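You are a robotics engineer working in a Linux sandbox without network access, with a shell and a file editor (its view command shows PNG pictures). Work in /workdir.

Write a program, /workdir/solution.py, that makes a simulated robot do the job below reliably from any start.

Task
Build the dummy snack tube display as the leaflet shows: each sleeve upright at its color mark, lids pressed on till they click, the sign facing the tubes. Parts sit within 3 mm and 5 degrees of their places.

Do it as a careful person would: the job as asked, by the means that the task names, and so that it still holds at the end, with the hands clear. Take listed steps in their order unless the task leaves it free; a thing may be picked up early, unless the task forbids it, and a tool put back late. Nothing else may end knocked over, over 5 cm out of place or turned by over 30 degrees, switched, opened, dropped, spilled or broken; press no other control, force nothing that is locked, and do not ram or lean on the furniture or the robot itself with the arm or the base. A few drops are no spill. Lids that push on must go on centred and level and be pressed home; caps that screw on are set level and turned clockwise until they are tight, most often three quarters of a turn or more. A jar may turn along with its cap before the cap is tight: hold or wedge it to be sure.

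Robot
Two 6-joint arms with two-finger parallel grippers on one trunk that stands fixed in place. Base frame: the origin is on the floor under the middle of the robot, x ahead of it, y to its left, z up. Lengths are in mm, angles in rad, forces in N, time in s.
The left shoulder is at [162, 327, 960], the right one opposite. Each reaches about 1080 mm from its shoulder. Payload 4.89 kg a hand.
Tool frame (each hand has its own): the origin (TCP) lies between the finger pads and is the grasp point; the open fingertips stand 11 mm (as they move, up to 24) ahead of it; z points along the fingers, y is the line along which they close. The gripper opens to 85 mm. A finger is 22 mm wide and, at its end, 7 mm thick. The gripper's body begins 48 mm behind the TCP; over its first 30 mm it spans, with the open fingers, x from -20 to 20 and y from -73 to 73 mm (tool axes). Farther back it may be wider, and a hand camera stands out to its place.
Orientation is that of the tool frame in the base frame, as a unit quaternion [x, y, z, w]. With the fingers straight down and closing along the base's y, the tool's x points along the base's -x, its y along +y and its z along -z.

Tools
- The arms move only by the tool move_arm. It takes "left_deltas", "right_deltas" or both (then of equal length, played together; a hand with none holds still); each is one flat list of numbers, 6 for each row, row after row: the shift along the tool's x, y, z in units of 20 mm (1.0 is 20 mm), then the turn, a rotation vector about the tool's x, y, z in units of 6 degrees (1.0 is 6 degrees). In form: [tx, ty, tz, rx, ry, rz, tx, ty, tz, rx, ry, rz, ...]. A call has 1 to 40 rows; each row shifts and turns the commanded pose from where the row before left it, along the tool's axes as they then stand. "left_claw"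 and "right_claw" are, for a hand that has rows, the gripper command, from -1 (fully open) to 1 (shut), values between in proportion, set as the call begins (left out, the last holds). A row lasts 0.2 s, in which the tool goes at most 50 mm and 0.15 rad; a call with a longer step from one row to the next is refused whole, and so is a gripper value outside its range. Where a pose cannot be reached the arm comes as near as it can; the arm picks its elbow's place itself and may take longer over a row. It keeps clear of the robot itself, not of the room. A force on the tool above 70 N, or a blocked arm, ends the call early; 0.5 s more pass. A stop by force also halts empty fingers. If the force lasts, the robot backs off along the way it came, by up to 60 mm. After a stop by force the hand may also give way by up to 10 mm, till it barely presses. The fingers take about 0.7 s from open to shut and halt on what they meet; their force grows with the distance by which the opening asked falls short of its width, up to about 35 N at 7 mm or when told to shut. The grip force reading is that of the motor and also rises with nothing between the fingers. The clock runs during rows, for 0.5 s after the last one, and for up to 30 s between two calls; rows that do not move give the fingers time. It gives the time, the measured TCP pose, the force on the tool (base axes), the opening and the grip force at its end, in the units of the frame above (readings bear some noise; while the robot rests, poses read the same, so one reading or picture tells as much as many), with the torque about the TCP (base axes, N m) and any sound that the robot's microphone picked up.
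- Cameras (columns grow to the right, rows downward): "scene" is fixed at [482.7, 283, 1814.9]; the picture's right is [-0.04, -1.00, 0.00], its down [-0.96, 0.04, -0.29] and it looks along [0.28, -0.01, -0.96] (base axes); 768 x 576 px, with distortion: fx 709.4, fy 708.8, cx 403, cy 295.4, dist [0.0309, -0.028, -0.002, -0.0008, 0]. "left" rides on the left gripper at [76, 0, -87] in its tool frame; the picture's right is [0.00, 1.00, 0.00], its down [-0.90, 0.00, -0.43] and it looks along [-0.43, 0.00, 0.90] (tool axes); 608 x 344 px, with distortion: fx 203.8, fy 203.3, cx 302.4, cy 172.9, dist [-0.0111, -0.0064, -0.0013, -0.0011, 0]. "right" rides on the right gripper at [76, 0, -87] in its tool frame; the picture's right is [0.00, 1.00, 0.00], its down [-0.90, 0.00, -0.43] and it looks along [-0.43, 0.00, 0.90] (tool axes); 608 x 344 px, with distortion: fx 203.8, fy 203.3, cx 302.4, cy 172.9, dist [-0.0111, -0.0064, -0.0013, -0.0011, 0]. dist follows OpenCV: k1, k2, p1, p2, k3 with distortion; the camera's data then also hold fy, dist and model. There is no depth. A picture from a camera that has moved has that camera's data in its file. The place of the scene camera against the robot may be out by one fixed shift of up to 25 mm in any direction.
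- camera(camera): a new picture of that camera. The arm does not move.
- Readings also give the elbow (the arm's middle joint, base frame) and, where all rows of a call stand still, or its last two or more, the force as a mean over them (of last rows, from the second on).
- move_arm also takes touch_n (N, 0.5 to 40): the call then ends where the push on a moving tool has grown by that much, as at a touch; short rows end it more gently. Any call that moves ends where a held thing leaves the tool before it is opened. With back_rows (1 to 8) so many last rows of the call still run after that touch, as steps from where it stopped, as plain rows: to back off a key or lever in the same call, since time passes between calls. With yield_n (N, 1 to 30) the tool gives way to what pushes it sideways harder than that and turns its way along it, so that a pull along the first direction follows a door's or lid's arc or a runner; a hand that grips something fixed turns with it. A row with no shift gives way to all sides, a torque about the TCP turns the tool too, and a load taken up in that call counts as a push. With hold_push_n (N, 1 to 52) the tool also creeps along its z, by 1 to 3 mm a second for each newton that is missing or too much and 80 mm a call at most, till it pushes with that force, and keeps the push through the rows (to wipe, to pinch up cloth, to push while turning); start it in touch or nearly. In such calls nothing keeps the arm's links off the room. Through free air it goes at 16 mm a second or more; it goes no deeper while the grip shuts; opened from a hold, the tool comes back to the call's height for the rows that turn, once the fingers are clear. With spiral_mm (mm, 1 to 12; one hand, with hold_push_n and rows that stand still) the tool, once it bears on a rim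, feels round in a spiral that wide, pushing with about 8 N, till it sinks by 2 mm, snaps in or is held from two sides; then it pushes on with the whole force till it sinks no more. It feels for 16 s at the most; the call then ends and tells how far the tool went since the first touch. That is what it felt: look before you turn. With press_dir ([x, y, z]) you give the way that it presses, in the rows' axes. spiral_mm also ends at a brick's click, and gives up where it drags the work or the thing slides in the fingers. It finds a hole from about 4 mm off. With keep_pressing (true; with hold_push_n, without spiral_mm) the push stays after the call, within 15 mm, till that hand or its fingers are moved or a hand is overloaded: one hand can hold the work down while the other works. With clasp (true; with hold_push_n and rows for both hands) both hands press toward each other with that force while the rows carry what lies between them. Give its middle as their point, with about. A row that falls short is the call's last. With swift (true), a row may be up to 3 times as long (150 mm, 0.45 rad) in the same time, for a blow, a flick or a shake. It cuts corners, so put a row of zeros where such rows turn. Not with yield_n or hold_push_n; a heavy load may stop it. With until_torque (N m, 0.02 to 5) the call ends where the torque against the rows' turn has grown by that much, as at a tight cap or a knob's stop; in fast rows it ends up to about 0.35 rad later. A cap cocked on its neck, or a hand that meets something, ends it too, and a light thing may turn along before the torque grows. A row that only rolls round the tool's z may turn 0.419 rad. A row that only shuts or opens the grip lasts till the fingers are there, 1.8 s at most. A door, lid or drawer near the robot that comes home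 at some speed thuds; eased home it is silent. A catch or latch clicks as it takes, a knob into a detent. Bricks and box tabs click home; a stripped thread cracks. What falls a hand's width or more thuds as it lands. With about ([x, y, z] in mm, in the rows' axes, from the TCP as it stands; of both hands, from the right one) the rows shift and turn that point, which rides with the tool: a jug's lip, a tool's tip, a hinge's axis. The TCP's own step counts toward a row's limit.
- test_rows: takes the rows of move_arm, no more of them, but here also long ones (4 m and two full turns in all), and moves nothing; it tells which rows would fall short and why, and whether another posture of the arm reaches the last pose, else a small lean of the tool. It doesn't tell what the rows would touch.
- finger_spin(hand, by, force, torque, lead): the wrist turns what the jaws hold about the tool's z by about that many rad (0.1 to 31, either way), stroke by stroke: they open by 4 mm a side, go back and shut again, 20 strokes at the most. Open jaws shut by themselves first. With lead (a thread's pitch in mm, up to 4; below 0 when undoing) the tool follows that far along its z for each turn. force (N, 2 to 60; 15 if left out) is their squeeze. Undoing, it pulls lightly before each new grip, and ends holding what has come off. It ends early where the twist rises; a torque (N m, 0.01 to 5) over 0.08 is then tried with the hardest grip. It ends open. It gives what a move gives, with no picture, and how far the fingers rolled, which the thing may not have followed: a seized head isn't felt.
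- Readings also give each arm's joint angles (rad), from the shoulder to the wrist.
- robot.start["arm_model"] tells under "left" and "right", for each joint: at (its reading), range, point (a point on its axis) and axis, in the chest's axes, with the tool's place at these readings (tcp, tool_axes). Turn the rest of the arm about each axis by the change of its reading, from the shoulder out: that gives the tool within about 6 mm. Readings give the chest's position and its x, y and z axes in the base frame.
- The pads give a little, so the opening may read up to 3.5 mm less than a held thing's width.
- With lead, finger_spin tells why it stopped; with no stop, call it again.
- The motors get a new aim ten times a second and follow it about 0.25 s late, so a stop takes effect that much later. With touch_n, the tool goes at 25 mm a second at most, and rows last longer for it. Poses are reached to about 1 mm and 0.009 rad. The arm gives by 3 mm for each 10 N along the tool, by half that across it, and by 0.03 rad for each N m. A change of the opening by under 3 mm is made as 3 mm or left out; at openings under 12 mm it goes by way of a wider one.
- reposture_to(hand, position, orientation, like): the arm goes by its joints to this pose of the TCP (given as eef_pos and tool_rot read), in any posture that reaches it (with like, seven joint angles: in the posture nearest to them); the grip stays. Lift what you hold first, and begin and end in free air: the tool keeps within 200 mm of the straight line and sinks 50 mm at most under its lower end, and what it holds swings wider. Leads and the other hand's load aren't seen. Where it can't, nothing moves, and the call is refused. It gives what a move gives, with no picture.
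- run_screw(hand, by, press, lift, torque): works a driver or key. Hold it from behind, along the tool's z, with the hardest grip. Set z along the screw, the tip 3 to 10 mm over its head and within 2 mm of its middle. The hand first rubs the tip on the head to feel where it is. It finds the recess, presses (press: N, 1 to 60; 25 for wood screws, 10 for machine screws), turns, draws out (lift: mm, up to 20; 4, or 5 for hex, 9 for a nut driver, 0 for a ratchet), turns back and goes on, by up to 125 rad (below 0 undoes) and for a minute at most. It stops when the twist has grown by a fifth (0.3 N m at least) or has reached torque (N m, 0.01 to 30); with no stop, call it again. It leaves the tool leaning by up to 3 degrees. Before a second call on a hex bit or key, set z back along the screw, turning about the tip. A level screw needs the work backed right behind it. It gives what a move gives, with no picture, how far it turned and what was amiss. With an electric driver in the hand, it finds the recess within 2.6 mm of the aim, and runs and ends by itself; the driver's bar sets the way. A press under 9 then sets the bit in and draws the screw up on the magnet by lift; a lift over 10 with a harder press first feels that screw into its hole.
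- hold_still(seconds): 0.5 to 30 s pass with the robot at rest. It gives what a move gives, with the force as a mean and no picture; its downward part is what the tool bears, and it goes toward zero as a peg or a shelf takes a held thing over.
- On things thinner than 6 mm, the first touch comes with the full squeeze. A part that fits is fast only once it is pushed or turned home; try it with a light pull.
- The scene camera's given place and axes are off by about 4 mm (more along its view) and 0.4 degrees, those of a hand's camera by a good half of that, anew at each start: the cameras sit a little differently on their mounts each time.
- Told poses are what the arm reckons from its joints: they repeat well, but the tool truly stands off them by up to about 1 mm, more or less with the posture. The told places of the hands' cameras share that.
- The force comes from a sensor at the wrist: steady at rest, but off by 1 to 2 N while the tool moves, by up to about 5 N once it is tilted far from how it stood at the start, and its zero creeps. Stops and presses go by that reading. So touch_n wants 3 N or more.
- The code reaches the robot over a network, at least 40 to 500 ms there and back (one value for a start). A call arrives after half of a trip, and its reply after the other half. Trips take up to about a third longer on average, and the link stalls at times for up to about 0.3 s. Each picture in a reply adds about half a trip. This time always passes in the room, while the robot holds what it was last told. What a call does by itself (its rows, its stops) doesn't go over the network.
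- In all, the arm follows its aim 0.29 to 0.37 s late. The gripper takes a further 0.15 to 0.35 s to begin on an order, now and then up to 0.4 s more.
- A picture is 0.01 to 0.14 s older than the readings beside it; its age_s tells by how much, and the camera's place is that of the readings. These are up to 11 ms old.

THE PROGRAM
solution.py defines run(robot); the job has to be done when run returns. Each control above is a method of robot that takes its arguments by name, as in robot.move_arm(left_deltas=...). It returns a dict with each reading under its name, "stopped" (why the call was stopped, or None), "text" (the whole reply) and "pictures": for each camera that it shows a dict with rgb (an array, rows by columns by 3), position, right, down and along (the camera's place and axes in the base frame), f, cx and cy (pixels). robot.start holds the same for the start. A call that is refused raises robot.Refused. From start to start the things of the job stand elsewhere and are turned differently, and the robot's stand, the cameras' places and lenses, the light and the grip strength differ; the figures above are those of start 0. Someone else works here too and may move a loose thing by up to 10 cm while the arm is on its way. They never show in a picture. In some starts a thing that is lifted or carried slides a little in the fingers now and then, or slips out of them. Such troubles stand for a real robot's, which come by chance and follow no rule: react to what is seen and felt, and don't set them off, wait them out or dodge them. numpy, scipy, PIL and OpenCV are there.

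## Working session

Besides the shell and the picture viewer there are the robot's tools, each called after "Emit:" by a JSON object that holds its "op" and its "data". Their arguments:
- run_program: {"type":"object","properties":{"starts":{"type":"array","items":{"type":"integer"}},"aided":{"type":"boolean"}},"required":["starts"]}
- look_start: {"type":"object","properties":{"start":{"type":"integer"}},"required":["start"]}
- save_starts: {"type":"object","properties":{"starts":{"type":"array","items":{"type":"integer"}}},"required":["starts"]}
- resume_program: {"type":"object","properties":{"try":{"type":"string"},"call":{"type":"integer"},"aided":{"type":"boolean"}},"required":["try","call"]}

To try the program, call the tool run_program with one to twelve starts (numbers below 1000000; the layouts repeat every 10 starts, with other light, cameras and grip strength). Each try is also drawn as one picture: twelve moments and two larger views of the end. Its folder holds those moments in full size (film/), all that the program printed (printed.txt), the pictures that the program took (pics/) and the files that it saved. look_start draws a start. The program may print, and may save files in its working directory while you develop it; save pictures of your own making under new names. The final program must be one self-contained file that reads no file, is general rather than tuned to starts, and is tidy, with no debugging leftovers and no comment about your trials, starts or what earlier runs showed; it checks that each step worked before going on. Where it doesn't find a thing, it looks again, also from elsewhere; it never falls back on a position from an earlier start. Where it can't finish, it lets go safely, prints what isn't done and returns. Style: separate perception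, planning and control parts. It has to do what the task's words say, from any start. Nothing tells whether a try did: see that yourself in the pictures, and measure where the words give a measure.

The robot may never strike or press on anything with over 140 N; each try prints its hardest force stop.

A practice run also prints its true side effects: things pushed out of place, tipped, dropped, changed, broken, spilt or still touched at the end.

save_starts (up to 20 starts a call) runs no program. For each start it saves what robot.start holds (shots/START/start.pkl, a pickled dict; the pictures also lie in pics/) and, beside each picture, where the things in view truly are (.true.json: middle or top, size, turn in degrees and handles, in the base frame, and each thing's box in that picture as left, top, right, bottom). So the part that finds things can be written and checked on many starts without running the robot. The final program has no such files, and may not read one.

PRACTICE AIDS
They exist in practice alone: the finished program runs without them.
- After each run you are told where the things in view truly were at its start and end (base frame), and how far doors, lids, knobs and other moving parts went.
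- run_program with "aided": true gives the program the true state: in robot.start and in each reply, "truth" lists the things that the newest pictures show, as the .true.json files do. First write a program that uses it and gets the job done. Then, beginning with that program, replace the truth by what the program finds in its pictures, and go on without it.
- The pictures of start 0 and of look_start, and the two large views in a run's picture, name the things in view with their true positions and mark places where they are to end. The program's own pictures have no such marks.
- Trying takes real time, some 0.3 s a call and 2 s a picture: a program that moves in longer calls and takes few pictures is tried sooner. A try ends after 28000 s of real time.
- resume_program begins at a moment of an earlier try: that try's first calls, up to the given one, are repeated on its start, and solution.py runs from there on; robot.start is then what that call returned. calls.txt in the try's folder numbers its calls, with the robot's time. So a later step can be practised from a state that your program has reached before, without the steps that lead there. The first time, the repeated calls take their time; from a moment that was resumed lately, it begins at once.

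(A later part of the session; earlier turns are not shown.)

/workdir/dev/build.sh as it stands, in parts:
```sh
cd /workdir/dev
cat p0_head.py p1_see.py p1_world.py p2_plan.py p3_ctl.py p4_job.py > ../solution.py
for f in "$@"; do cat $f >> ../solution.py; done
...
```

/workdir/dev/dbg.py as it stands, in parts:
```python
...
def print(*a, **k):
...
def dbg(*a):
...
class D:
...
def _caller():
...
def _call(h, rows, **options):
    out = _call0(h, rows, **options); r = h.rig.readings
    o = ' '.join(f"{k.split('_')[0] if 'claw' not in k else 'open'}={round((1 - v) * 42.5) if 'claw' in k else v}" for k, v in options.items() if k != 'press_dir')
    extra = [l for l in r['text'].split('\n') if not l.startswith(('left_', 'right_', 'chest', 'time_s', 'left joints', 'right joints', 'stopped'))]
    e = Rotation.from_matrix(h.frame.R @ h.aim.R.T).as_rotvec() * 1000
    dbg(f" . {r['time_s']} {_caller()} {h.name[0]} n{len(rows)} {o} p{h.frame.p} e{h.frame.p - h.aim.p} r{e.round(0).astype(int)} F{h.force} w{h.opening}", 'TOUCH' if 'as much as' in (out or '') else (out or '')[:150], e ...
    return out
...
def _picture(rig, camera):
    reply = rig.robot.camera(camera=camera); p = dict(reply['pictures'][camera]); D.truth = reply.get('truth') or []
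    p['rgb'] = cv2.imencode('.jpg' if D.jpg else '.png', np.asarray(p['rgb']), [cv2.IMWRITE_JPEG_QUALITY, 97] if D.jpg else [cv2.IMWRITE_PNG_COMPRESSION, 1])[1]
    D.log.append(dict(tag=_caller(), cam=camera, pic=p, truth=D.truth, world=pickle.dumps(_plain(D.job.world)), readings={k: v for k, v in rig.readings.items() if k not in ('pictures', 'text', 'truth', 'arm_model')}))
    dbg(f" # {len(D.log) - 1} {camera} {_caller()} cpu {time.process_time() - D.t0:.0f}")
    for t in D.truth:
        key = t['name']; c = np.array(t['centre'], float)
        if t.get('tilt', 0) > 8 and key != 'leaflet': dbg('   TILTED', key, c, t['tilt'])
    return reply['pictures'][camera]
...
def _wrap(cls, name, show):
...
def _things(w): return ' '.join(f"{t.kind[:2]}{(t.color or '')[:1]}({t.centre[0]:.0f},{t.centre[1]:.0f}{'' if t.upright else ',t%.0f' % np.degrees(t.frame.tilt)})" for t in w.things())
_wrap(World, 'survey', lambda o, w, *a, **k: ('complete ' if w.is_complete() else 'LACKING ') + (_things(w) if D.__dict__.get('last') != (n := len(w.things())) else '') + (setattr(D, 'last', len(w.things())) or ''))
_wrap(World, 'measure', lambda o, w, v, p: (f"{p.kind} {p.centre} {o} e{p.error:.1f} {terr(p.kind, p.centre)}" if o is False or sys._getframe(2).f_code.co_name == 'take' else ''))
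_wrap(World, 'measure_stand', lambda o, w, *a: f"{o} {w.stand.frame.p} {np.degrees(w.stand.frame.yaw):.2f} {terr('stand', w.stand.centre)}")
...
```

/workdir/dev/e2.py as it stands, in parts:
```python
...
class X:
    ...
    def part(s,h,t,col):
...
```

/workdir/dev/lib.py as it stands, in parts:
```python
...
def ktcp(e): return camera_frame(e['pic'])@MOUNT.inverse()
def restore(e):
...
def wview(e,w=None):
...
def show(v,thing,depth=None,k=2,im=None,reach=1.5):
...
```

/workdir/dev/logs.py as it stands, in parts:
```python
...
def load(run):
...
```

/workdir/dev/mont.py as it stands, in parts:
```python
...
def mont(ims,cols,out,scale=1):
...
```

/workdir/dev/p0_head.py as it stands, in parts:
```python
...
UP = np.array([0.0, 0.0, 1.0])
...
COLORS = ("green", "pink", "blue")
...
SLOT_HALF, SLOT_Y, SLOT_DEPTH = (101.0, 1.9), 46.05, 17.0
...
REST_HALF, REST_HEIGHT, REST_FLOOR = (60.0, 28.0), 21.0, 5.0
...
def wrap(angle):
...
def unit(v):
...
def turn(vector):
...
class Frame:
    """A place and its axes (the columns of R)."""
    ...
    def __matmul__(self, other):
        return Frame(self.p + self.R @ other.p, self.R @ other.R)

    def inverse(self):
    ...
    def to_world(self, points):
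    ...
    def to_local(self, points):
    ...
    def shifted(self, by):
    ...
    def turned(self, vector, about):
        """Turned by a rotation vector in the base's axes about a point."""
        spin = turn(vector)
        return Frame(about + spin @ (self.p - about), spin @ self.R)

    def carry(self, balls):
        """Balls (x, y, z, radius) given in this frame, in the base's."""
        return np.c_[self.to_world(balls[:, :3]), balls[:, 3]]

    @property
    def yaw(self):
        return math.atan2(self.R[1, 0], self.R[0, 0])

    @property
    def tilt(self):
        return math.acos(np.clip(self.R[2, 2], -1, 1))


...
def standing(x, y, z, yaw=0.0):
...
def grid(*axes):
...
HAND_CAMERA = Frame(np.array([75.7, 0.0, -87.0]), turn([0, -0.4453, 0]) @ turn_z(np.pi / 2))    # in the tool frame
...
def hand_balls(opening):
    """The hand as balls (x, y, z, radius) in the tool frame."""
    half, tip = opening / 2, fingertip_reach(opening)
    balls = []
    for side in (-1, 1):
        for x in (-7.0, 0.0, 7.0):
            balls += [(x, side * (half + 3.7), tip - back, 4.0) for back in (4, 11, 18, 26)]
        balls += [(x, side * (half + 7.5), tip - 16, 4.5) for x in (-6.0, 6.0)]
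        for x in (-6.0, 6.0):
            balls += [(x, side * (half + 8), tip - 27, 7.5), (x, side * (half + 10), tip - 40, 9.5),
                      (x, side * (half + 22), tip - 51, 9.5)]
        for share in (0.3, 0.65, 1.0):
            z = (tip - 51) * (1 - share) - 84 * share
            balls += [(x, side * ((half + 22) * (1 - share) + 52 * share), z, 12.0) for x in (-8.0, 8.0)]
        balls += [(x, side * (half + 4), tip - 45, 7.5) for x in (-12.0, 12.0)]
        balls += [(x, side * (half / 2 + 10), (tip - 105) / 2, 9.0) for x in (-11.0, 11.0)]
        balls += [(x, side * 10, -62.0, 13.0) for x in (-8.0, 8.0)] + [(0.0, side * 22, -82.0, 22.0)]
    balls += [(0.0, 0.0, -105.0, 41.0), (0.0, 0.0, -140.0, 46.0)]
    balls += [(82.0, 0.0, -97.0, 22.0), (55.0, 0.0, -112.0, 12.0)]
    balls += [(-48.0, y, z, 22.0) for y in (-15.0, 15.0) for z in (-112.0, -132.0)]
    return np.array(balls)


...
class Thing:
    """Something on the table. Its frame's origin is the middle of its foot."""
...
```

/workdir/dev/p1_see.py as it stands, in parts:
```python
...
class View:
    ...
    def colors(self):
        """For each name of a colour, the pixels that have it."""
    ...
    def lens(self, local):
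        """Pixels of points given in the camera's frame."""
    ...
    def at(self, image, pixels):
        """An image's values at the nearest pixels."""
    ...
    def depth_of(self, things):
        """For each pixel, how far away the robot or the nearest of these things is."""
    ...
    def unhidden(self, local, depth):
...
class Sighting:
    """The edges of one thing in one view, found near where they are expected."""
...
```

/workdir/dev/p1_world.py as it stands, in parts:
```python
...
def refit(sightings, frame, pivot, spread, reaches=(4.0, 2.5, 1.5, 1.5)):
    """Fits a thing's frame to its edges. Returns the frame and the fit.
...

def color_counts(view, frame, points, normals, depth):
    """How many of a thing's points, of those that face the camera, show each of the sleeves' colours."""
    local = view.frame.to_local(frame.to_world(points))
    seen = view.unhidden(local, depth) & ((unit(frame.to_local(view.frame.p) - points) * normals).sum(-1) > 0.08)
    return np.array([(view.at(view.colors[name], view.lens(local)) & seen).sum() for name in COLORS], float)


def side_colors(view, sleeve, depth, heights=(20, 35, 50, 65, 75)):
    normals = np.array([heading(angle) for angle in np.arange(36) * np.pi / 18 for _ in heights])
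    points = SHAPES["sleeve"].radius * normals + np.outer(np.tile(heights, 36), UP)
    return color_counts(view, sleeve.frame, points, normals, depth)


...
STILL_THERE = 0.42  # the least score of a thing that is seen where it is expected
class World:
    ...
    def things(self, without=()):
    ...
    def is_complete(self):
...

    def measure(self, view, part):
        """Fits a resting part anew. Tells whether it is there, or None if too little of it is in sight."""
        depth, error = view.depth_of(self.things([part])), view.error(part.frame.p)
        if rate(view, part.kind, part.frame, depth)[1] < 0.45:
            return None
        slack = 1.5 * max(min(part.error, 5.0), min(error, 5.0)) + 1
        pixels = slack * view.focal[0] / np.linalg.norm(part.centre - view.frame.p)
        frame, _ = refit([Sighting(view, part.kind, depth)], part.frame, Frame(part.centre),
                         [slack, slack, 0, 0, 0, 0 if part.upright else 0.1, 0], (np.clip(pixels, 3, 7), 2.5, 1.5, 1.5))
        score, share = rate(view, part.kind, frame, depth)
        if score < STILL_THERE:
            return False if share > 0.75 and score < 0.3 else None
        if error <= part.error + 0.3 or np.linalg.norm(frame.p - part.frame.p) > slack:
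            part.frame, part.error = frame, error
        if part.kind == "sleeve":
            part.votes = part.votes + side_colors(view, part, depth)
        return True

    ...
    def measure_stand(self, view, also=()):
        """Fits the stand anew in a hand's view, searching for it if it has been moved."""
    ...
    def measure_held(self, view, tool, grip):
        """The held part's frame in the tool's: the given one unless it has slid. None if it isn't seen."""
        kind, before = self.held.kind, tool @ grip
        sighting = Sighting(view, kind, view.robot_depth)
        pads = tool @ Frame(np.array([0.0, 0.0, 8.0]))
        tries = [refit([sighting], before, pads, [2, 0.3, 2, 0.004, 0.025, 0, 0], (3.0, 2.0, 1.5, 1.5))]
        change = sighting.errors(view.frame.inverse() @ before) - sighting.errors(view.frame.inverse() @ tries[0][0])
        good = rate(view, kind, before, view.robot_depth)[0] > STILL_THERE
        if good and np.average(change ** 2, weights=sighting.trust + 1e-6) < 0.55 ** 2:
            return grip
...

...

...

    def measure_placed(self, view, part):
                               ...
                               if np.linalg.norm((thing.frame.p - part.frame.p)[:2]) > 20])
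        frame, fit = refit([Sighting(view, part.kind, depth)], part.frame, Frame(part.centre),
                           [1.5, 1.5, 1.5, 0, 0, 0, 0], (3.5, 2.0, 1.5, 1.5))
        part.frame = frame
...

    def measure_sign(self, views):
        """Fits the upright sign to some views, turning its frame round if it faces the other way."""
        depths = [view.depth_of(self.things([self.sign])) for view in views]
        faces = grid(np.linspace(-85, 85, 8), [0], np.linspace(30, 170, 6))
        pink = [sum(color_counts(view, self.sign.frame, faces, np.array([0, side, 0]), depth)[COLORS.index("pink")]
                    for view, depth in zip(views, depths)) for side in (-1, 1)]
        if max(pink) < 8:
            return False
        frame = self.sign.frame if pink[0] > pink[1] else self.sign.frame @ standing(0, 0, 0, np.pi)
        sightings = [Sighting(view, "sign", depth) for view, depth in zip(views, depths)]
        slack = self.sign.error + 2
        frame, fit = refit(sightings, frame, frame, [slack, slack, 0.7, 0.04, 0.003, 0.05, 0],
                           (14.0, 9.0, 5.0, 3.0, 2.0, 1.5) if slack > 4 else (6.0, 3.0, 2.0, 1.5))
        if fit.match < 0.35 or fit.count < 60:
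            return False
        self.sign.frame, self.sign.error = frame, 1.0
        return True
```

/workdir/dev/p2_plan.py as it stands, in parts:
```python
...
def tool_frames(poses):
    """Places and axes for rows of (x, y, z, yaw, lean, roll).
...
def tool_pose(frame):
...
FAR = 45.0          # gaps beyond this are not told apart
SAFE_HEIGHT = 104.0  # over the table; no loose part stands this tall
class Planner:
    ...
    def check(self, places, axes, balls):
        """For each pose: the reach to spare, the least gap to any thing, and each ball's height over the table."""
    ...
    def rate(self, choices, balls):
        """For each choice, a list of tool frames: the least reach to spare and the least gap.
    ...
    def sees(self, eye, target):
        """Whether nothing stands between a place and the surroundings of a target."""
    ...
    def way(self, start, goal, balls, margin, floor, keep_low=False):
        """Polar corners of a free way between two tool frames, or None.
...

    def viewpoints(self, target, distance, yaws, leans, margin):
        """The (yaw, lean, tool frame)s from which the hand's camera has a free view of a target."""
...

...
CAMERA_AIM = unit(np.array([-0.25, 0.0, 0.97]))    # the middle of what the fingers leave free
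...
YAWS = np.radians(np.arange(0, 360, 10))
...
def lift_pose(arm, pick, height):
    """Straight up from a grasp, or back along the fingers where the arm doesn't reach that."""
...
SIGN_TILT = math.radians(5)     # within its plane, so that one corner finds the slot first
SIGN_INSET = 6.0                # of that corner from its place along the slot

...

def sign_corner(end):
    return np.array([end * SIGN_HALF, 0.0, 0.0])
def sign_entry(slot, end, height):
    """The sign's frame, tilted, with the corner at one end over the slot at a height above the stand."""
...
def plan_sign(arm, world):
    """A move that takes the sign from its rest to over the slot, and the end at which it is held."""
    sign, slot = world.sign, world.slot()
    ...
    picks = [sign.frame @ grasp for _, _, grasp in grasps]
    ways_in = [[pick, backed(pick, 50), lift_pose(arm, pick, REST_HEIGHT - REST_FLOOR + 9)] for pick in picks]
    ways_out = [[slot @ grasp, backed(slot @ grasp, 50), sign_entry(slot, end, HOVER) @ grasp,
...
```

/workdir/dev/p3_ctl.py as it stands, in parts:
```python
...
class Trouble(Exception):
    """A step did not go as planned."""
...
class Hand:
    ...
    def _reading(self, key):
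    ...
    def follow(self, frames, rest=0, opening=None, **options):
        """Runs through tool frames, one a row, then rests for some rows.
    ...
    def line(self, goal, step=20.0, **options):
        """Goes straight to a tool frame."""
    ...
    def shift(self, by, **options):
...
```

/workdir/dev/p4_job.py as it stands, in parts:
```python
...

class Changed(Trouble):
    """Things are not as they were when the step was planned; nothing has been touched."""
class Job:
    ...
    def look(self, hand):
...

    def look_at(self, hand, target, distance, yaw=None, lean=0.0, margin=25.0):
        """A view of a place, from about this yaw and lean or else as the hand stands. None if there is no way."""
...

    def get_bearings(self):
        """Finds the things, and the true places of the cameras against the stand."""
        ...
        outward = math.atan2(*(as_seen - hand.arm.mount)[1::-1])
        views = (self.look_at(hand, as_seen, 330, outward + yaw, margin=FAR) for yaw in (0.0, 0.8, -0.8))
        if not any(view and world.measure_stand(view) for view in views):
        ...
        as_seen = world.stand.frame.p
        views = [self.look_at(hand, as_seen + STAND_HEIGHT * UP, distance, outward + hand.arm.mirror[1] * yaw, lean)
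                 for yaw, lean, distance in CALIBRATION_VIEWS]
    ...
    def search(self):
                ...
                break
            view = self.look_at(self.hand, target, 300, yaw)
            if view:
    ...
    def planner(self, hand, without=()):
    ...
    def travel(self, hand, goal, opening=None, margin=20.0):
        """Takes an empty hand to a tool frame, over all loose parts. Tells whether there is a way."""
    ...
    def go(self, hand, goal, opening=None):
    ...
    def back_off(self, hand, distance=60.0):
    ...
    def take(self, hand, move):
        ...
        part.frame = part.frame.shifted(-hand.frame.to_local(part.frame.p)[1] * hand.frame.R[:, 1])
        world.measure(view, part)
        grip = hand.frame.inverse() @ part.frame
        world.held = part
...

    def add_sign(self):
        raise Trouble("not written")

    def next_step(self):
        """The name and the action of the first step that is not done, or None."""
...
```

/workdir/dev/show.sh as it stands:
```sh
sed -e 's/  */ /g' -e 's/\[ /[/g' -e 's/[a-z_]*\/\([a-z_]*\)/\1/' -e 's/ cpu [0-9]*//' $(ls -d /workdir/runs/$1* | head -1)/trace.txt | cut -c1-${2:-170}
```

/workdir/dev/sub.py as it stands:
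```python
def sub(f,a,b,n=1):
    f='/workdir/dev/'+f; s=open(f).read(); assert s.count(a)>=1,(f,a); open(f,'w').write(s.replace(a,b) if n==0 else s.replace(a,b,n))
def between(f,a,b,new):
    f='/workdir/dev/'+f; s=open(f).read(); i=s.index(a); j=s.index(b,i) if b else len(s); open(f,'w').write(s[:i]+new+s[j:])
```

View /workdir/tmp/m.png

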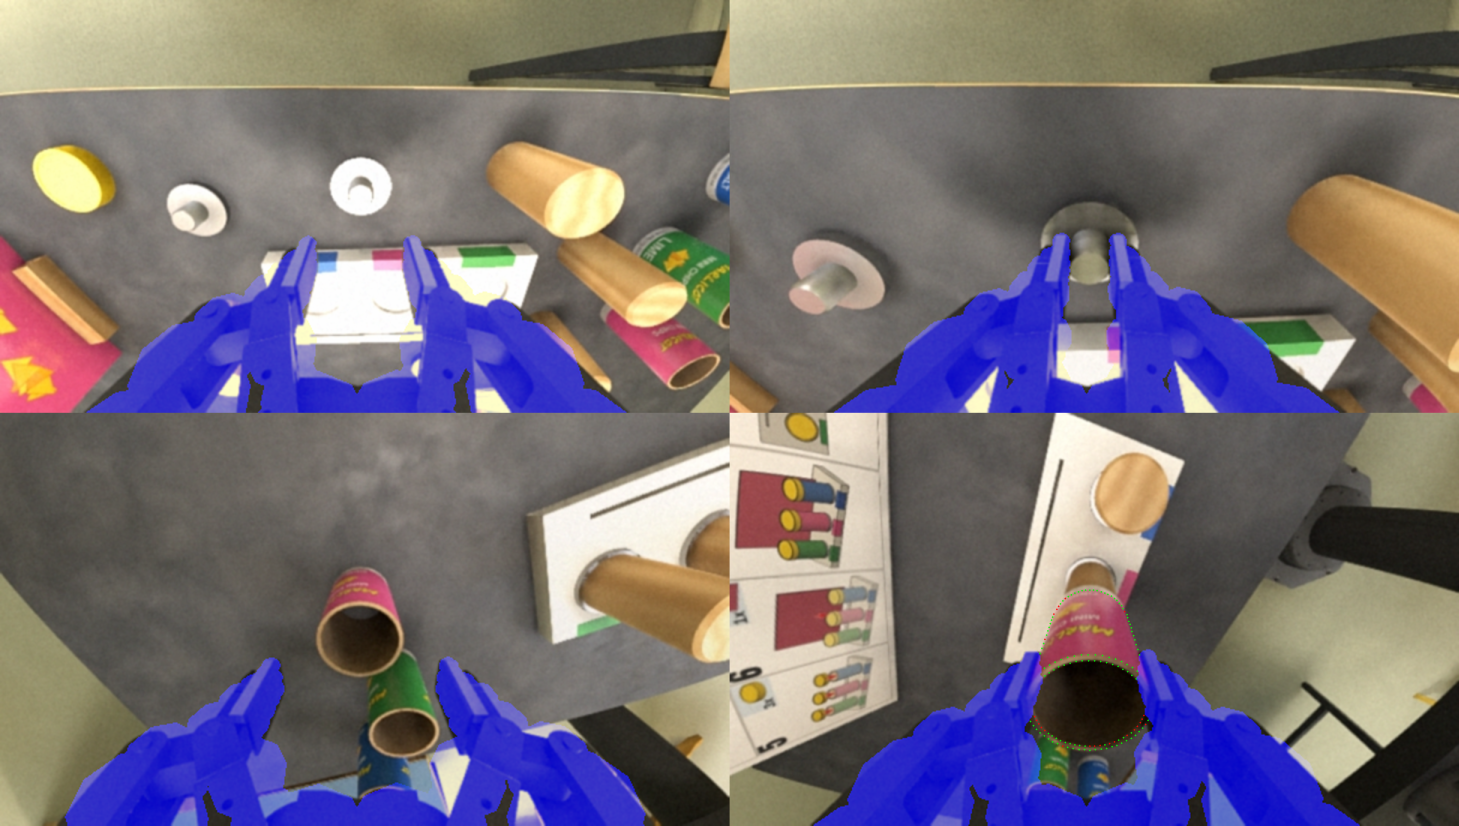

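```bash
cd /workdir/dev; python3 - <<'E'
from sub import *
sub('p0_head.py','side * (half + 4), tip - 45','side * (half + 7), tip - 45')
f='p1_world.py'
sub(f,'''    def measure(self, view, part):''','''    def measure(self, view, part, least_share=0.45):''')
sub(f,'''depth)[1] < 0.45:
            return None''','''depth)[1] < least_share:
            return None''')
sub(f,'''        frame, _ = refit([Sighting(view, part.kind, depth)], part.frame, Frame(part.centre),
                         [slack, slack,''','''        frame, fit = refit([Sighting(view, part.kind, depth)], part.frame, Frame(part.centre),
                           [slack, slack,''')
sub(f,'''        if score < STILL_THERE:
            return False if share > 0.75 and score < 0.3 else None''','''        if score < STILL_THERE and (fit.match < 0.55 or error > 1.5):
            return False if share > 0.75 and score < 0.25 and fit.match < 0.45 else None''')
sub(f,'''        good = rate(view, kind, before, view.robot_depth)[0] > STILL_THERE
        if good and np''','''        if tries[0][1].match > 0.45 and np''')
between(f,'    def measure_sign(',None,'''    def measure_sign(self, views):
        """Fits the upright sign to some views, turning its frame round if it faces the other way."""
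        sign = self.sign
        depths = [view.depth_of(self.things([sign])) for view in views]
        points = grid(np.linspace(-85, 85, 8), [0], np.linspace(30, 170, 6))
        pinkness = 0.0
        for view, depth, side in [(*pair, side) for pair in zip(views, depths) for side in (-1, 1)]:
            pixels = facing_pixels(view, sign.frame, points, np.array([0, side, 0]), depth, 0.2)
            pinkness -= side * (view.at(view.colors["pink"], pixels).sum() - 0.25 * len(pixels))
        frame = sign.frame if pinkness >= 0 else sign.frame @ standing(0, 0, 0, np.pi)
        sightings = [Sighting(view, "sign", depth) for view, depth in zip(views, depths)]
        slack = sign.error + 2
        frame, fit = refit(sightings, frame, frame, [slack, slack, slack / 4, 0.04, slack / 400, 0.05, 0],
                           (14.0, 9.0, 5.0, 3.0, 2.0, 1.5) if slack > 4 else (6.0, 3.0, 2.0, 1.5))
        if abs(pinkness) < 4 or fit.match < 0.35 or fit.count < 60:
            return False
        sign.frame, sign.error = frame, 1.0
        return True
''')
between(f,'def color_counts(','def side_colors','''def facing_pixels(view, frame, points, normals, depth, least_cosine=0.08):
    """The pixels of those of a thing's points that are in sight and face the camera."""
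    local = view.frame.to_local(frame.to_world(points))
    facing = (unit(frame.to_local(view.frame.p) - points) * normals).sum(-1) > least_cosine
    return view.lens(local[view.unhidden(local, depth) & facing])


def color_counts(view, frame, points, normals, depth):
    """How many of those show each of the sleeves' colours."""
    pixels = facing_pixels(view, frame, points, normals, depth)
    return np.array([view.at(view.colors[name], pixels).sum() for name in COLORS], float)


''')
f='p2_plan.py'
between(f,'    def viewpoints(','LIFT = ','''    def viewpoints(self, target, distance, cost, margin):
        """The three cheapest tool frames from which the hand's camera has a free view of a target."""
        angles = grid(YAWS, np.arange(-5, 5) * 0.2, [0])
        axes = tool_frames(np.c_[np.zeros_like(angles), angles])[1]
        places = target - axes @ (HAND_CAMERA.p + distance * CAMERA_AIM)
        spare, gaps, heights = self.check(places, axes, hand_balls(85.0))
        good = np.flatnonzero((spare > 12) & (gaps >= margin) & (heights.min(1) > SAFE_HEIGHT))
        tools = (Frame(places[i], axes[i]) for i in sorted(good, key=lambda i: cost(*angles[i, :2], axes[i] @ CAMERA_AIM)))
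        return list(itertools.islice((tool for tool in tools if self.sees(tool.to_world(HAND_CAMERA.p), target)), 3))


def posed_like(yaw, lean=0.0):
    """The cost of a viewpoint that should have this yaw and lean."""
    return lambda its_yaw, its_lean, _: abs(wrap(its_yaw - yaw)) + 3 * abs(its_lean - lean)


def looking_along(direction, yaw):
    """The cost of a viewpoint that should look this way, with the hand not far from this yaw."""
    return lambda its_yaw, its_lean, aim: (np.linalg.norm(aim - unit(direction)) + 0.15 * abs(its_lean)
                                           + 0.06 * abs(wrap(its_yaw - yaw)))


''')
sub(f,'''    """A move that takes the sign from its rest to over the slot, and the end at which it is held."""''','''    """A move that takes the sign from where it stands to over the slot."""''')
f='p4_job.py'
between(f,'    def look_at(','    def get_bearings','''    def look_at(self, hand, target, distance, cost=None, margin=25.0):
        """A view of a place from a cheap viewpoint, by default with the hand turned as it is. None if there is none."""
        for tool in self.planner(hand).viewpoints(target, distance, cost or posed_like(hand.yaw), margin):
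            if self.travel(hand, tool, margin=margin - 5):
                return self.look(hand)
        return None

''')
sub(f,'330, outward + yaw, margin=FAR)','330, posed_like(outward + yaw), FAR)')
sub(f,'distance, outward + hand.arm.mirror[1] * yaw, lean)','distance, posed_like(outward + hand.arm.mirror[1] * yaw, lean))')
sub(f,'target, 300, yaw)','target, 300, posed_like(yaw))')
sub(f,'''        world.measure(view, part)
        grip =''','''        world.measure(view, part, least_share=0.25)
        grip =''')
between(f,'    def add_sign(','    def next_step','''    def inspect_sign(self, hand):
        """Measures the standing sign from both ends of its front, or as near to that as the arm gets."""
        sign, views = self.world.sign, []
        for aside, across in ((-0.3, 0.6), (0.3, 0.6), (0.0, -0.6)):
            direction = sign.frame.R @ [aside, across, -0.8]
            views += filter(None, [self.look_at(hand, sign.centre, 290, looking_along(direction, hand.yaw), 35.0)])
            if len(views) >= 2 and self.world.measure_sign(views):
                return views
        raise Trouble("the sign is not where it was")

    def take_sign(self, hand):
        """Grips the sign by its top edge and carries it over the slot. Returns its frame in the tool's."""
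        world, sign = self.world, self.world.sign
        views = self.inspect_sign(hand)
        move = plan_sign(hand.arm, world)
        if move is None:
            raise Trouble("the sign can't be taken")
        grasp = sign.frame.inverse() @ move.pick
        self.go(hand, move.look, move.opening)
        view = self.look(hand)
        if not world.measure_sign(views + [view]):
            raise Changed("the sign is not where it was")
        if hand.line(sign.frame @ grasp, touch_n=6, rest=1):
            raise Trouble("the fingers met something on their way to the sign")
        self.look(hand)
        hand.shift((sign.frame @ grasp).p - hand.frame.p, rest=1)
        if not 1.0 < hand.grip(0.0) < 5.0:
            raise Trouble("the grip on the sign failed")
        self.look(hand)
        grip = between_pads(hand.frame.inverse() @ sign.frame)
        world.held = sign
        self.carry(hand, grip, lift_pose(hand.arm, hand.aim, SIGN_LIFT), move.hover)
        return grip

    def insert_sign(self, hand, grip):
        """Sets the corner under the hand into the slot, then lets the rest of the edge follow."""
        world, sign = self.world, self.world.sign
        end = np.sign(grip.inverse().p[0])

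        def corner():
            return (hand.frame @ grip).to_world(sign_corner(end))

        for across in SIGN_HOPS:
            for _ in range(4):
                view = self.look(hand)
                sign.frame = hand.frame @ grip
                if not world.measure_stand(view, [sign]):
                    raise Trouble("the stand is not where it was")
                slot = world.slot()
                error = sign_entry(slot, end, 3.0).to_world(sign_corner(end)) + across * slot.R[:, 1] - corner()
                if np.linalg.norm(error) > 25:
                    raise Trouble("the stand has been moved")
                if abs(error @ slot.R[:, 1]) < 0.25 and np.linalg.norm(error) < 1.5:
                    break
                hand.shift(error, step=5.0, rest=2)
            hand.shift(-(3.0 + SIGN_BITE) * UP, step=1.0, touch_n=3)
            depth = SLOT_DEPTH - slot.to_local(corner())[2]
            if depth > SIGN_BITE - 2.5:
                break
            hand.shift((depth + 3.0) * UP, step=4.0, rest=2)
        else:
            raise Trouble("the sign doesn't find the slot")
        self.look(hand)
        level = slot.shifted((SLOT_DEPTH - SIGN_BITE) * UP)
        error = level.to_world(sign_corner(end)) - corner()
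        hand.shift(error - (error @ slot.R[:, 1]) * slot.R[:, 1], step=2.0, touch_n=3)
        hand.line(hand.aim.turned(-end * SIGN_TILT * slot.R[:, 1], corner()), step=2.0, touch_n=3)
        self.look(hand)
        hand.shift(-(SLOT_DEPTH - SIGN_BITE + 3) * UP, step=2.0, touch_n=4)
        self.look(hand)
        sign.frame = hand.frame @ grip

    def add_sign(self):
        world, hand = self.world, self.hand
        self.insert_sign(hand, self.take_sign(hand))
        world.held = None
        hand.grip(30.0)
        self.look(hand)
        self.back_off(hand, 50.0)
        self.look(hand)
        world.sign.error = 3.0
        self.inspect_sign(hand)
        self.sign_home = True

''')
sub(f,'''class Changed''','''SIGN_HOPS = (0.0, 0.5, -0.5, 1.0, -1.0, 1.6, -1.6, 2.2, -2.2, 2.8, -2.8)     # across the slot
SIGN_BITE = 7.0     # how deep the sign's first corner goes before the rest follows


class Changed''')
sub('p3_ctl.py','''    @property
    def force(self):''','''    @property
    def yaw(self):
        return tool_pose(self.aim)[3]

    @property
    def force(self):''')
f='p2_plan.py'
sub(f,'''lift_pose(arm, pick, REST_HEIGHT - REST_FLOOR + 9)]''','''lift_pose(arm, pick, SIGN_LIFT)]''')
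sub(f,'''SIGN_INSET = 6.0 ''','''SIGN_LIFT = REST_HEIGHT - REST_FLOOR + 9
SIGN_INSET = 6.0 ''')
sub(f,'''def sign_corner(''','''def between_pads(grip):
    """The sign's frame in the tool's, once the fingers have pressed it flat between them."""
    normal = grip.R[:, 1]
    flat = turn(np.cross(normal, [0, np.sign(normal[1]), 0])) @ grip.R
    pads = grip.to_local([0, 0, 9.0]) * [1, 0, 1]
    return Frame([0, 0, 9.0] - flat @ pads, flat)


def sign_corner(''')
sub('dbg.py','''F{h.force} w''','''F{h.force} {('T%s' % (np.array(h._reading('torque'))*100).astype(int)) if 'sign' in _caller() else ''} w''')
sub('dbg.py','''        if t.get('tilt', 0) > 8''','''        if key == 'display sign' and 'sign' in _caller() and D.job.world.stand: dbg('   true sign', c, 'in slot', D.job.world.slot().to_local(c), 'yaw', t['yaw'], 'tilt', t['tilt'], t['foot_top_z'])
        if t.get('tilt', 0) > 8''')
sub('dbg.py','''_wrap(World, 'measure', lambda o, w, v, p:''','''_wrap(World, 'measure', lambda o, w, v, p, **k:''')
sub('dbg.py',"""_wrap(World, 'survey', lambda o, w, *a, **k: ('complete ' if w.is_complete() else 'LACKING ') +""","""_wrap(World, 'survey', lambda o, w, *a, **k: ('' if w.is_complete() else 'LACKING ') +""")
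E
sh build.sh dbg.py
```

```text
(no output)
```

Emit:
{"op": "run_program", "data": {"starts": [20,21], "aided": true}}

```text
start 20: the program ran to its end; ended at 304 s after 141 calls; force stops 0; side effects: none; picture: runs/011_start20/film.png
truly, at the start (base frame, mm): display stand middle [809.0, 293.0, 751.0], turned -88.0 degrees; ballast weight middle [704.0, 99.0, 754.0], turned -179.0 degrees; wooden core middle [752.0, 489.0, 781.0], turned -59.0 degrees; green sleeve middle [754.0, 579.0, 783.0], turned 65.0 degrees; ballast weight middle [944.0, 350.0, 754.0], turned -56.0 degrees; wooden core middle [664.0, 391.0, 781.0], turned 46.0 degrees; pink sleeve middle [843.0, 582.0, 783.0], turned 11.0 degrees; ballast weight middle [680.0, 253.0, 754.0], turned 141.0 degrees; wooden core middle [870.0, 480.0, 781.0], turned 95.0 degrees; blue sleeve middle [668.0, 620.0, 783.0], turned -111.0 degrees; display sign middle [830.0, -108.0, 835.0], turned -162.0 degrees; tube lid middle [673.0, -7.0, 747.0], turned 149.0 degrees; tube lid middle [857.0, 92.0, 747.0], turned 74.0 degrees; tube lid middle [975.0, 64.0, 747.0], turned 166.0 degrees; sign rest middle [829.0, -105.0, 750.0], turned -72.0 degrees
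truly, at the end (base frame, mm): display stand middle [809.0, 293.0, 751.0], turned -88.0 degrees; ballast weight middle [799.0, 205.0, 772.0], turned -178.0 degrees; wooden core middle [797.0, 195.0, 819.0], turned -44.0 degrees; green sleeve middle [754.0, 579.0, 783.0], turned 65.0 degrees; ballast weight middle [792.0, 380.0, 772.0], turned -56.0 degrees; wooden core middle [791.0, 380.0, 808.0], turned 46.0 degrees; pink sleeve middle [843.0, 582.0, 783.0], turned 11.0 degrees; ballast weight middle [795.0, 293.0, 772.0], turned 141.0 degrees; wooden core middle [795.0, 293.0, 808.0], turned 95.0 degrees; blue sleeve middle [668.0, 620.0, 783.0], turned -111.0 degrees; display sign middle [830.0, -108.0, 835.0], turned -162.0 degrees; tube lid middle [673.0, -7.0, 747.0], turned 149.0 degrees; tube lid middle [857.0, 92.0, 747.0], turned 74.0 degrees; tube lid middle [975.0, 64.0, 747.0], turned 166.0 degrees
core 3: the core doesn't sit right
core 3: the stand is not where it was
core 3: the core is not where it was
core 3: the core is not where it was
t=304 cpu=21 pics=59

start 21: the program ran to its end; ended at 276 s after 123 calls; force stops 0; side effects: none; picture: runs/011_start21/film.png
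truly, at the start (base frame, mm): display stand middle [766.0, 323.0, 751.0], turned 139.0 degrees; ballast weight middle [652.0, 117.0, 754.0], turned -93.0 degrees; wooden core middle [744.0, 671.0, 781.0], turned 74.0 degrees; green sleeve middle [775.0, 570.0, 783.0], turned 13.0 degrees; ballast weight middle [967.0, 257.0, 754.0], turned 4.0 degrees; wooden core middle [856.0, 672.0, 781.0], turned 107.0 degrees; pink sleeve middle [954.0, 567.0, 783.0], turned 56.0 degrees; ballast weight middle [981.0, 132.0, 754.0], turned 146.0 degrees; wooden core middle [981.0, 396.0, 781.0], turned 44.0 degrees; blue sleeve middle [690.0, 515.0, 783.0], turned 151.0 degrees; display sign middle [877.0, -129.0, 835.0], turned -172.0 degrees; tube lid middle [745.0, -54.0, 747.0], turned 19.0 degrees; tube lid middle [800.0, 105.0, 747.0], turned -21.0 degrees; tube lid middle [882.0, 6.0, 747.0], turned -92.0 degrees; mold panel middle [818.0, -443.0, 773.0], turned 0.0 degrees; mold panel middle [818.0, -479.0, 773.0], turned 0.0 degrees
truly, at the end (base frame, mm): display stand middle [766.0, 323.0, 751.0], turned 139.0 degrees; ballast weight middle [841.0, 277.0, 772.0], turned -93.0 degrees; wooden core middle [709.0, 391.0, 808.0], turned 74.0 degrees; green sleeve middle [775.0, 570.0, 783.0], turned 13.0 degrees; ballast weight middle [775.0, 333.0, 772.0], turned 4.0 degrees; wooden core middle [841.0, 277.0, 808.0], turned 120.0 degrees; pink sleeve middle [954.0, 567.0, 783.0], turned 56.0 degrees; ballast weight middle [709.0, 391.0, 772.0], turned 146.0 degrees; wooden core middle [776.0, 333.0, 808.0], turned 43.0 degrees; blue sleeve middle [690.0, 515.0, 783.0], turned 151.0 degrees; display sign middle [877.0, -129.0, 835.0], turned -172.0 degrees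; tube lid middle [745.0, -54.0, 747.0], turned 19.0 degrees; tube lid middle [800.0, 105.0, 747.0], turned -21.0 degrees; tube lid middle [882.0, 6.0, 747.0], turned -92.0 degrees
core 3: the core is not seen in the fingers
core 3: the core is not where it was
core 3: the core is not where it was
core 3: the core is not where it was
t=276 cpu=28 pics=52
```

```bash
cd /workdir/dev; sh show.sh 011_start20 | sed -n '/== core/,$p' | awk '/== core/{n++} n>=3' | head -48; echo; sh show.sh 011_start21 | sed -n '/== core/,$p' | awk '/== core/{n++} n>=3' | head -36
```

```text
== core [751.9 489.1 781.9] lean [80. -0.] to 80 cost 0
 . 207.3 take l n6 open=72 p[751.5 488.5 868.5] e[-0.5 -0.5 -0.4] r[0 -1 3] F[0.2 0.1 -0.1] w72.3 
 # 42 left take
 . 211.4 take l n4 touch=8 p[752.3 489.1 813.9] e[0.2 0. 0. ] r[0 -1 3] F[-0.3 0.5 -0.1] w72.3 
 # 43 left take
 measure core [752.1 489.5 781.9] True e0.7 err[0.1 0.5 0.9] tilt 0
 . 214.4 take l n3 open=28 p[752. 489.5 813.8] e[0. 0.1 0.1] r[0 -1 3] F[-0.3 0.2 0.2] w47.2 
 # 44 left take
 measure core [752. 489.4 781.9] True e0.7 err[-0. 0.4 0.9] tilt 0
 . 217.5 carry l n3 p[752.3 489.7 833.6] e[0.3 0.4 -0.2] r[0 -1 2] F[-0.6 0.7 -1.5] w47.2 
 . 224.0 carry l n27 p[798.2 204.5 871.4] e[-0.4 -0.1 -0.5] r[-1 -2 2] F[-0.2 0.5 -0.7] w47.2 
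 # 45 left line_up
 measure_held same err[0.5 0.8 0.5] tilt 0
 measure_stand True [809.4 293.5 739.8] -87.93 err[0.4 0.5 0.3] tilt 0
 . 226.5 line_up l n4 p[799.2 205.3 863.5] e[-0.1 0.2 -0.1] r[1 3 2] F[-0.5 0.4 -0.9] w47.2 
 # 46 left line_up
 measure_held SLID [-0.4 0. 1.4] 0.3 err[0.2 0.9 -0.5] tilt 0
 measure_stand True [809.4 295.1 738.4] -87.92 err[0.4 2.1 -1.1] tilt 0
 . 230.6 insert l n10 touch=5 p[800. 205.3 841. ] e[0.8 0.5 4.3] r[0 -3 2] F[-0.5 0.7 0.4] w47.2 TOUCH 
 . 232.7 release l n3 open=60 p[800. 205.2 841. ] e[0. -0.1 0. ] r[0 -3 2] F[-0.3 0.4 0.1] w60.5 
 . 235.2 back_off l n7 p[799.7 205.2 901.3] e[-0.3 -0.1 0.3] r[0 -3 2] F[-0.2 0.4 -0.2] w60.5 
 # 47 left add_part
 measure_stand True [809.8 299.2 735.2] -87.97 err[0.8 6.2 -4.3] tilt 0
 measure_placed True [103.8 -15.2 30.2] err[0.6 0.9 -1.1] tilt 0
!! core 3: the core doesn't sit right
 . 237.9 recover l n3 open=74 p[799.6 205.1 901. ] e[0.1 0. 0. ] r[0 -1 1] F[-0.4 0.2 -0.2] w74.4 
 . 240.2 back_off l n6 p[799.6 205.2 960.5] e[0.1 0.1 -0.5] r[0 -1 1] F[-0.5 -0.1 -0.1] w74.4 
 # 48 left recover
 . 246.5 park l n23 open=85 p[374.1 634.2 1099.9] e[0.5 -0.5 -0.1] r[1 6 0] F[-0.3 0.4 0.1] w85.1 
 # 49 scene search
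== core [800.1 205.2 804.9] lean [60. -0.] to 60 cost 0
 . 253.3 take l n24 open=72 p[800.5 204.9 890.6] e[0.4 -0.3 -1.3] r[1 4 2] F[-0.7 0.5 0.4] w72.3 
 # 50 left take
 . 257.4 take l n4 touch=8 p[800.4 206.9 836.9] e[0.2 0.3 0. ] r[1 5 1] F[-0.2 0.1 0.4] w72.3 
 # 51 left take
 measure core [800.1 206. 804.9] True e0.7 err[1.1 1. -3.1] tilt 0
 . 260.4 take l n3 open=28 p[800.5 206.6 837.2] e[0. 0. 0.2] r[1 4 1] F[-0.8 0. 1. ] w47.2 
 # 52 left take
 measure core [799.9 206. 804.9] True e0.7 err[0.9 1. -3.1] tilt 0
 . 262.7 carry l n3 p[800.4 206.4 856.8] e[-0.1 -0.1 -0.3] r[1 4 1] F[-0.4 0.4 -1. ] w47.2 
 . 264.4 carry l n3 p[798.5 201.3 866.5] e[0.1 0.4 -0.2] r[2 5 1] F[-0.6 0.8 -0.8] w47.2 
 # 53 left line_up
 measure_held SLID [0.8 -0.1 -3.1] 0.4 err[-0.1 0.6 -0.8] tilt 0
 measure_stand False [809.8 299.2 735.2] -87.97 err[0.8 6.2 -4.3] tilt 0
!! core 3: the stand is not where it was
 . 268.1 recover l n3 open=61 p[798.5 201.6 866.4] e[-0.1 0. 0. ] r[-6 0 1] F[-0.9 0.5 -0.3] w61.1 
 . 270.6 back_off l n7 p[798.6 201.5 926.4] e[-0. -0.1 0. ] r[-6 0 1] F[-0.6 0.2 -0.2] w61.1 
 # 54 left recover

== core [855.3 671.1 781.1] lean [-60. -0.] to -50 cost 1
 . 207.7 take l n29 open=72 p[855.1 670.8 867.8] e[-0.2 -0.3 -0.2] r[2 0 -3] F[0. 0.4 -0.2] w72.4 
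 # 40 left take
 . 211.7 take l n4 touch=8 p[855. 670.9 812.9] e[-0.4 0.3 -0.1] r[4 0 -2] F[-0.2 0.6 0.5] w72.4 
 # 41 left take
 measure core [855.7 671.4 781.1] True e0.7 err[-0.3 -0.6 0.1] tilt 0
 . 214.2 take l n3 open=28 p[855.1 671.1 813.2] e[-0.1 0. 0.2] r[3 0 -2] F[-0.3 0.4 0.5] w47.2 
 # 42 left take
 measure core [855.3 671.2 781.1] True e0.7 err[-0.7 0.2 -0.9] tilt 0
 . 216.8 carry l n3 p[855.4 670.9 833.2] e[0.3 -0.2 0. ] r[2 0 -2] F[0.1 0.4 -1.7] w47.2 
 . 222.8 carry l n25 p[839.2 275.6 871.1] e[1. -0.3 -0.4] r[1 4 -2] F[0.4 1.2 -0.7] w47.2 
 # 43 left line_up
 measure_held SLID [-1.2 -0. 1.4] 0.1 err[-0.3 -1.2 -1.4] tilt 0
 measure_stand True [765.1 323.2 739.8] 139.00 err[-0.9 0.2 0.3] tilt 0
 . 225.3 line_up l n4 p[837.3 277.3 865.4] e[-0.2 -0. 0.1] r[1 4 -1] F[0.2 0.2 -0.2] w47.2 
 # 44 left line_up
 measure_held NONE
!! core 3: the core is not seen in the fingers
 . 228.0 recover l n3 open=61 p[837.5 277. 865.6] e[0. 0. 0.] r[1 3 -1] F[0.5 0.1 0.5] w61.6 
 . 230.1 back_off l n6 p[837.5 277. 925.5] e[-0.1 0. -0.1] r[1 3 -1] F[-0.3 0.3 0.4] w61.6 
 # 45 left recover
 . 236.2 park l n23 open=85 p[372.6 633.7 1099.6] e[-1.1 -0.9 -0.3] r[-1 -5 1] F[0.5 0.3 -0.3] w85.3 
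 # 46 scene search
== core [854.2 316.8 781.1] lean [-60. -0.] to -50 cost 10
 . 242.9 take l n24 open=72 p[853.2 315.9 867.6] e[-1. -0.9 -0.4] r[-3 2 1] F[-0.1 0.7 0.3] w72.4 
 # 47 left take
 measure core [854.2 316.8 781.1] False e4.1 err[13.2 39.8 -26.9] tilt 0
!! core 3: the core is not where it was
 . 249.3 park l n24 open=85 p[374.7 635.3 1099.4] e[1. 0.7 -0.5] r[-5 2 2] F[0.8 0.5 -0.3] w85.3 
 # 48 scene search
== core [854.3 316.8 781.1] lean [-60. -0.] to -50 cost 10
 . 256.0 take l n24 open=72 p[854.7 317. 867.9] e[0.4 0.1 -0.2] r[-1 -5 -2] F[-0.6 1.3 0.2] w72.4 
 # 49 left take
 measure core [854.3 316.8 781.1] False e4.1 err[13.3 39.8 -26.9] tilt 0
!! core 3: the core is not where it was
 . 262.6 park l n24 open=85 p[373.5 634.3 1098.8] e[-0.2 -0.3 -1.1] r[-1 -2 2] F[0. 0.9 0.2] w85.3 
```

```bash
cd /workdir/dev; cat > ../tmp/q.py <<'E'
exec(open('/workdir/dev/lib.py').read())
ims=[]
L=load('011_start20')
for i in(46,47):
    w,v=wview(L[i]); w0=restore(L[45]); ims.append(show(v,w0.stand,v.depth_of(w.things()+[w.held or w.loose[0]])))
L=load('011_start21')
for i in(43,44):
    w,v=wview(L[i]); w0=restore(L[43]); grip=ktcp(L[42]).inverse()@w0.held.frame; t=Thing('core',ktcp(L[i])@grip); ims.append(show(v,t)[150:550,350:850])
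mont(ims,2,'/workdir/tmp/m.png',.6)
E
python3 ../tmp/q.py; cat mont.py | head -20
```

```text
import sys,pickle,cv2,numpy as np
def mont(ims,cols,out,scale=1):
    h=max(i.shape[0] for i in ims); w=max(i.shape[1] for i in ims)
    ims=[np.pad(i,((0,h-i.shape[0]),(0,w-i.shape[1]),(0,0))) for i in ims]
    while len(ims)%cols: ims.append(np.zeros_like(ims[0]))
    M=np.vstack([np.hstack(ims[i:i+cols]) for i in range(0,len(ims),cols)])
    if scale!=1: M=cv2.resize(M,None,fx=scale,fy=scale,interpolation=cv2.INTER_CUBIC if scale>1 else cv2.INTER_AREA)
    cv2.imwrite(out,M)
if __name__=='__main__':
    L=pickle.load(open(sys.argv[1]+'/log.pkl','rb')); tags=sys.argv[4:]
    ims=[]
    for t in tags:
        for tag,c,r in L:
            if tag==t:
                im=r['pictures'][c]['rgb'][:,:,::-1].copy(); cv2.putText(im,tag,(4,14),0,.5,(0,255,255),1); ims.append(im)
    mont(ims,int(sys.argv[2]),'/workdir/tmp/m.png',float(sys.argv[3]))
```

View /workdir/tmp/m.png

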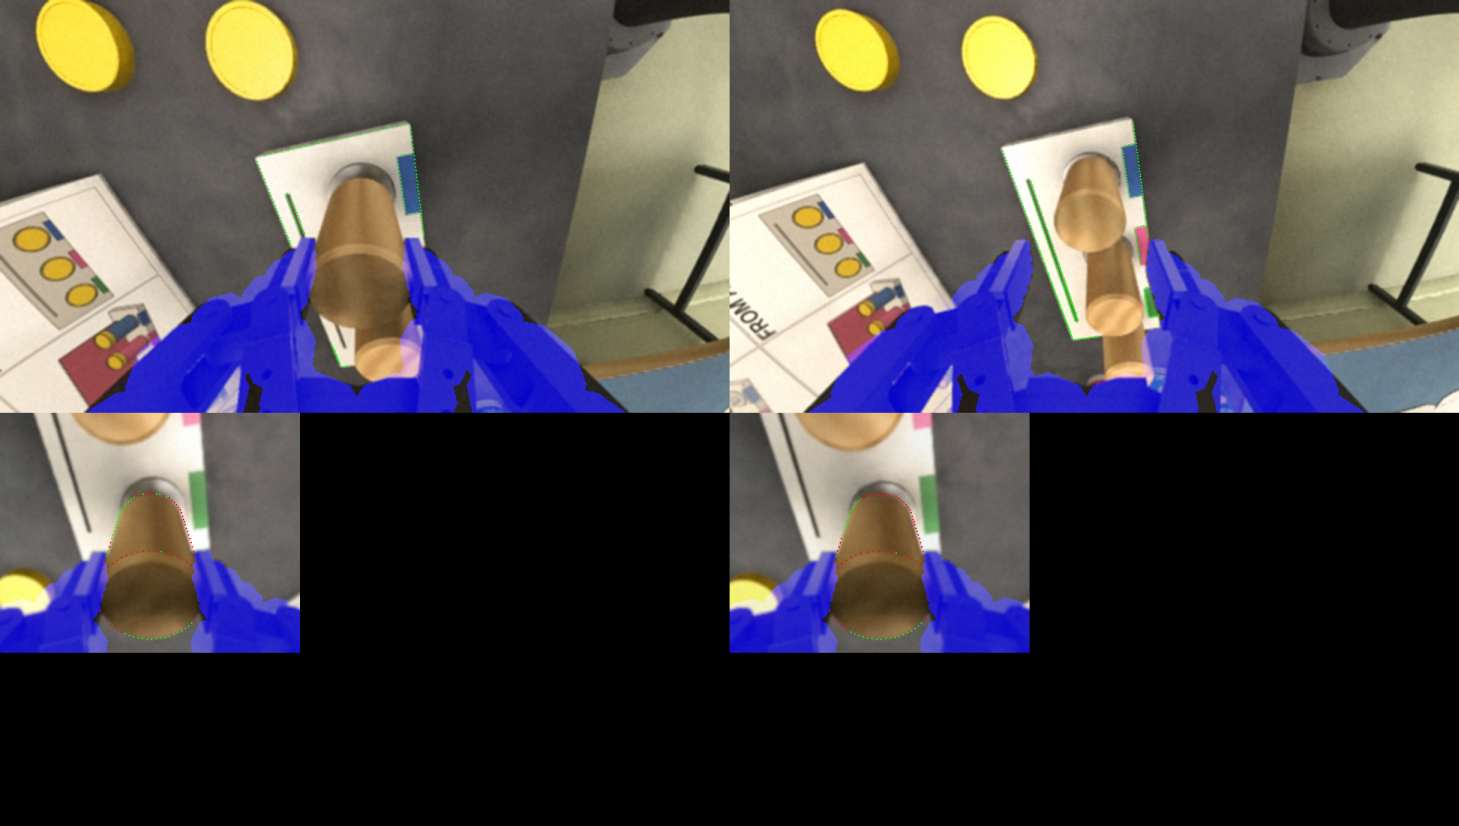

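```bash
cd /workdir/dev; python3 - <<'E'
from sub import *
sub('p0_head.py','''        return Frame(self.p + self.R @ other.p, self.R @ other.R)
''','''        axes = self.R @ other.R     # squared up, as rounding errors would grow from fit to fit
        return Frame(self.p + self.R @ other.p, 1.5 * axes - 0.5 * axes @ axes.T @ axes)
''')
E
cat t_cal2.py; cat > t_held.py <<'E'
exec(open('/workdir/dev/lib.py').read())
import os
cal=pickle.load(open('/workdir/tmp/cal.pkl','rb')); print({k:np.shape(v) for k,v in cal.items()})
E
python3 t_held.py; sed -n 1,14p t_hand.py
```

```text
exec(open('/workdir/dev/t_cal.py').read().split("if __name__")[0])
RUNS=('008_start1','008_start3','008_start4','008_start7','008_start12','008_start15','008_start18','008_start19')
C={}
for run in RUNS:
    f,S,model,stand=calibrate(load(run)); C[run]=(f.values[4:10],f.values[2],stand.frame.p+f.values[:3],stand.frame.yaw+f.values[3]); print(run,f.match.round(2),f.values[:10])
pickle.dump(C,open('/workdir/tmp/cal.pkl','wb'))
exec(open('/workdir/dev/lib.py').read())
C=pickle.load(open('/workdir/tmp/cal.pkl','rb'))
for kind in SHAPES:
  D=[];DS=[]
  for run in C:
    L=load(run); corr=small(C[run][0]); tz=740+C[run][1]
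    for i,e in enumerate(L):
        if e['tag']!='grip_'+kind or i+2>=len(L) or L[i+2]['tag']!='over_'+kind: continue
        T=truth_things(e['truth']); h=ktcp(e)
        t=min([t for t in T if t.kind==kind],key=lambda t:np.linalg.norm(t.frame.p[:2]-h.p[:2]))
        if np.linalg.norm(t.frame.p[:2]-h.p[:2])>20 or t.tilt>1: continue
        v=mkview(e,corr); s=Sighting(v,kind,v.depth_of([])); F=standing(*t.frame.p[:2],tz,tool_yaw:=math.atan2(-h.R[1,0],-h.R[0,0]))
        f=adjust([s],lambda x:[(v.frame.inverse()@F.shifted(x),0)],[2,2,.3],(5,3,2,1.5))
        G=h.inverse()@F.shifted(f.values); out=[]; piv=Frame(SHAPES[kind].tip_height*UP+8*UP)Traceback (most recent call last):
    result = a.shape
             ^^^^^^^
AttributeError: 'tuple' object has no attribute 'shape'

During handling of the above exception, another exception occurred:

Traceback (most recent call last):
  File "/workdir/dev/t_held.py", line 3, in <module>
    cal=pickle.load(open('/workdir/tmp/cal.pkl','rb')); print({k:np.shape(v) for k,v in cal.items()})
                                                                 ~~~~~~~~^^^
ValueError: setting an array element with a sequence. The requested array has an inhomogeneous shape after 1 dimensions. The detected shape was (4,) + inhomogeneous part.
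```

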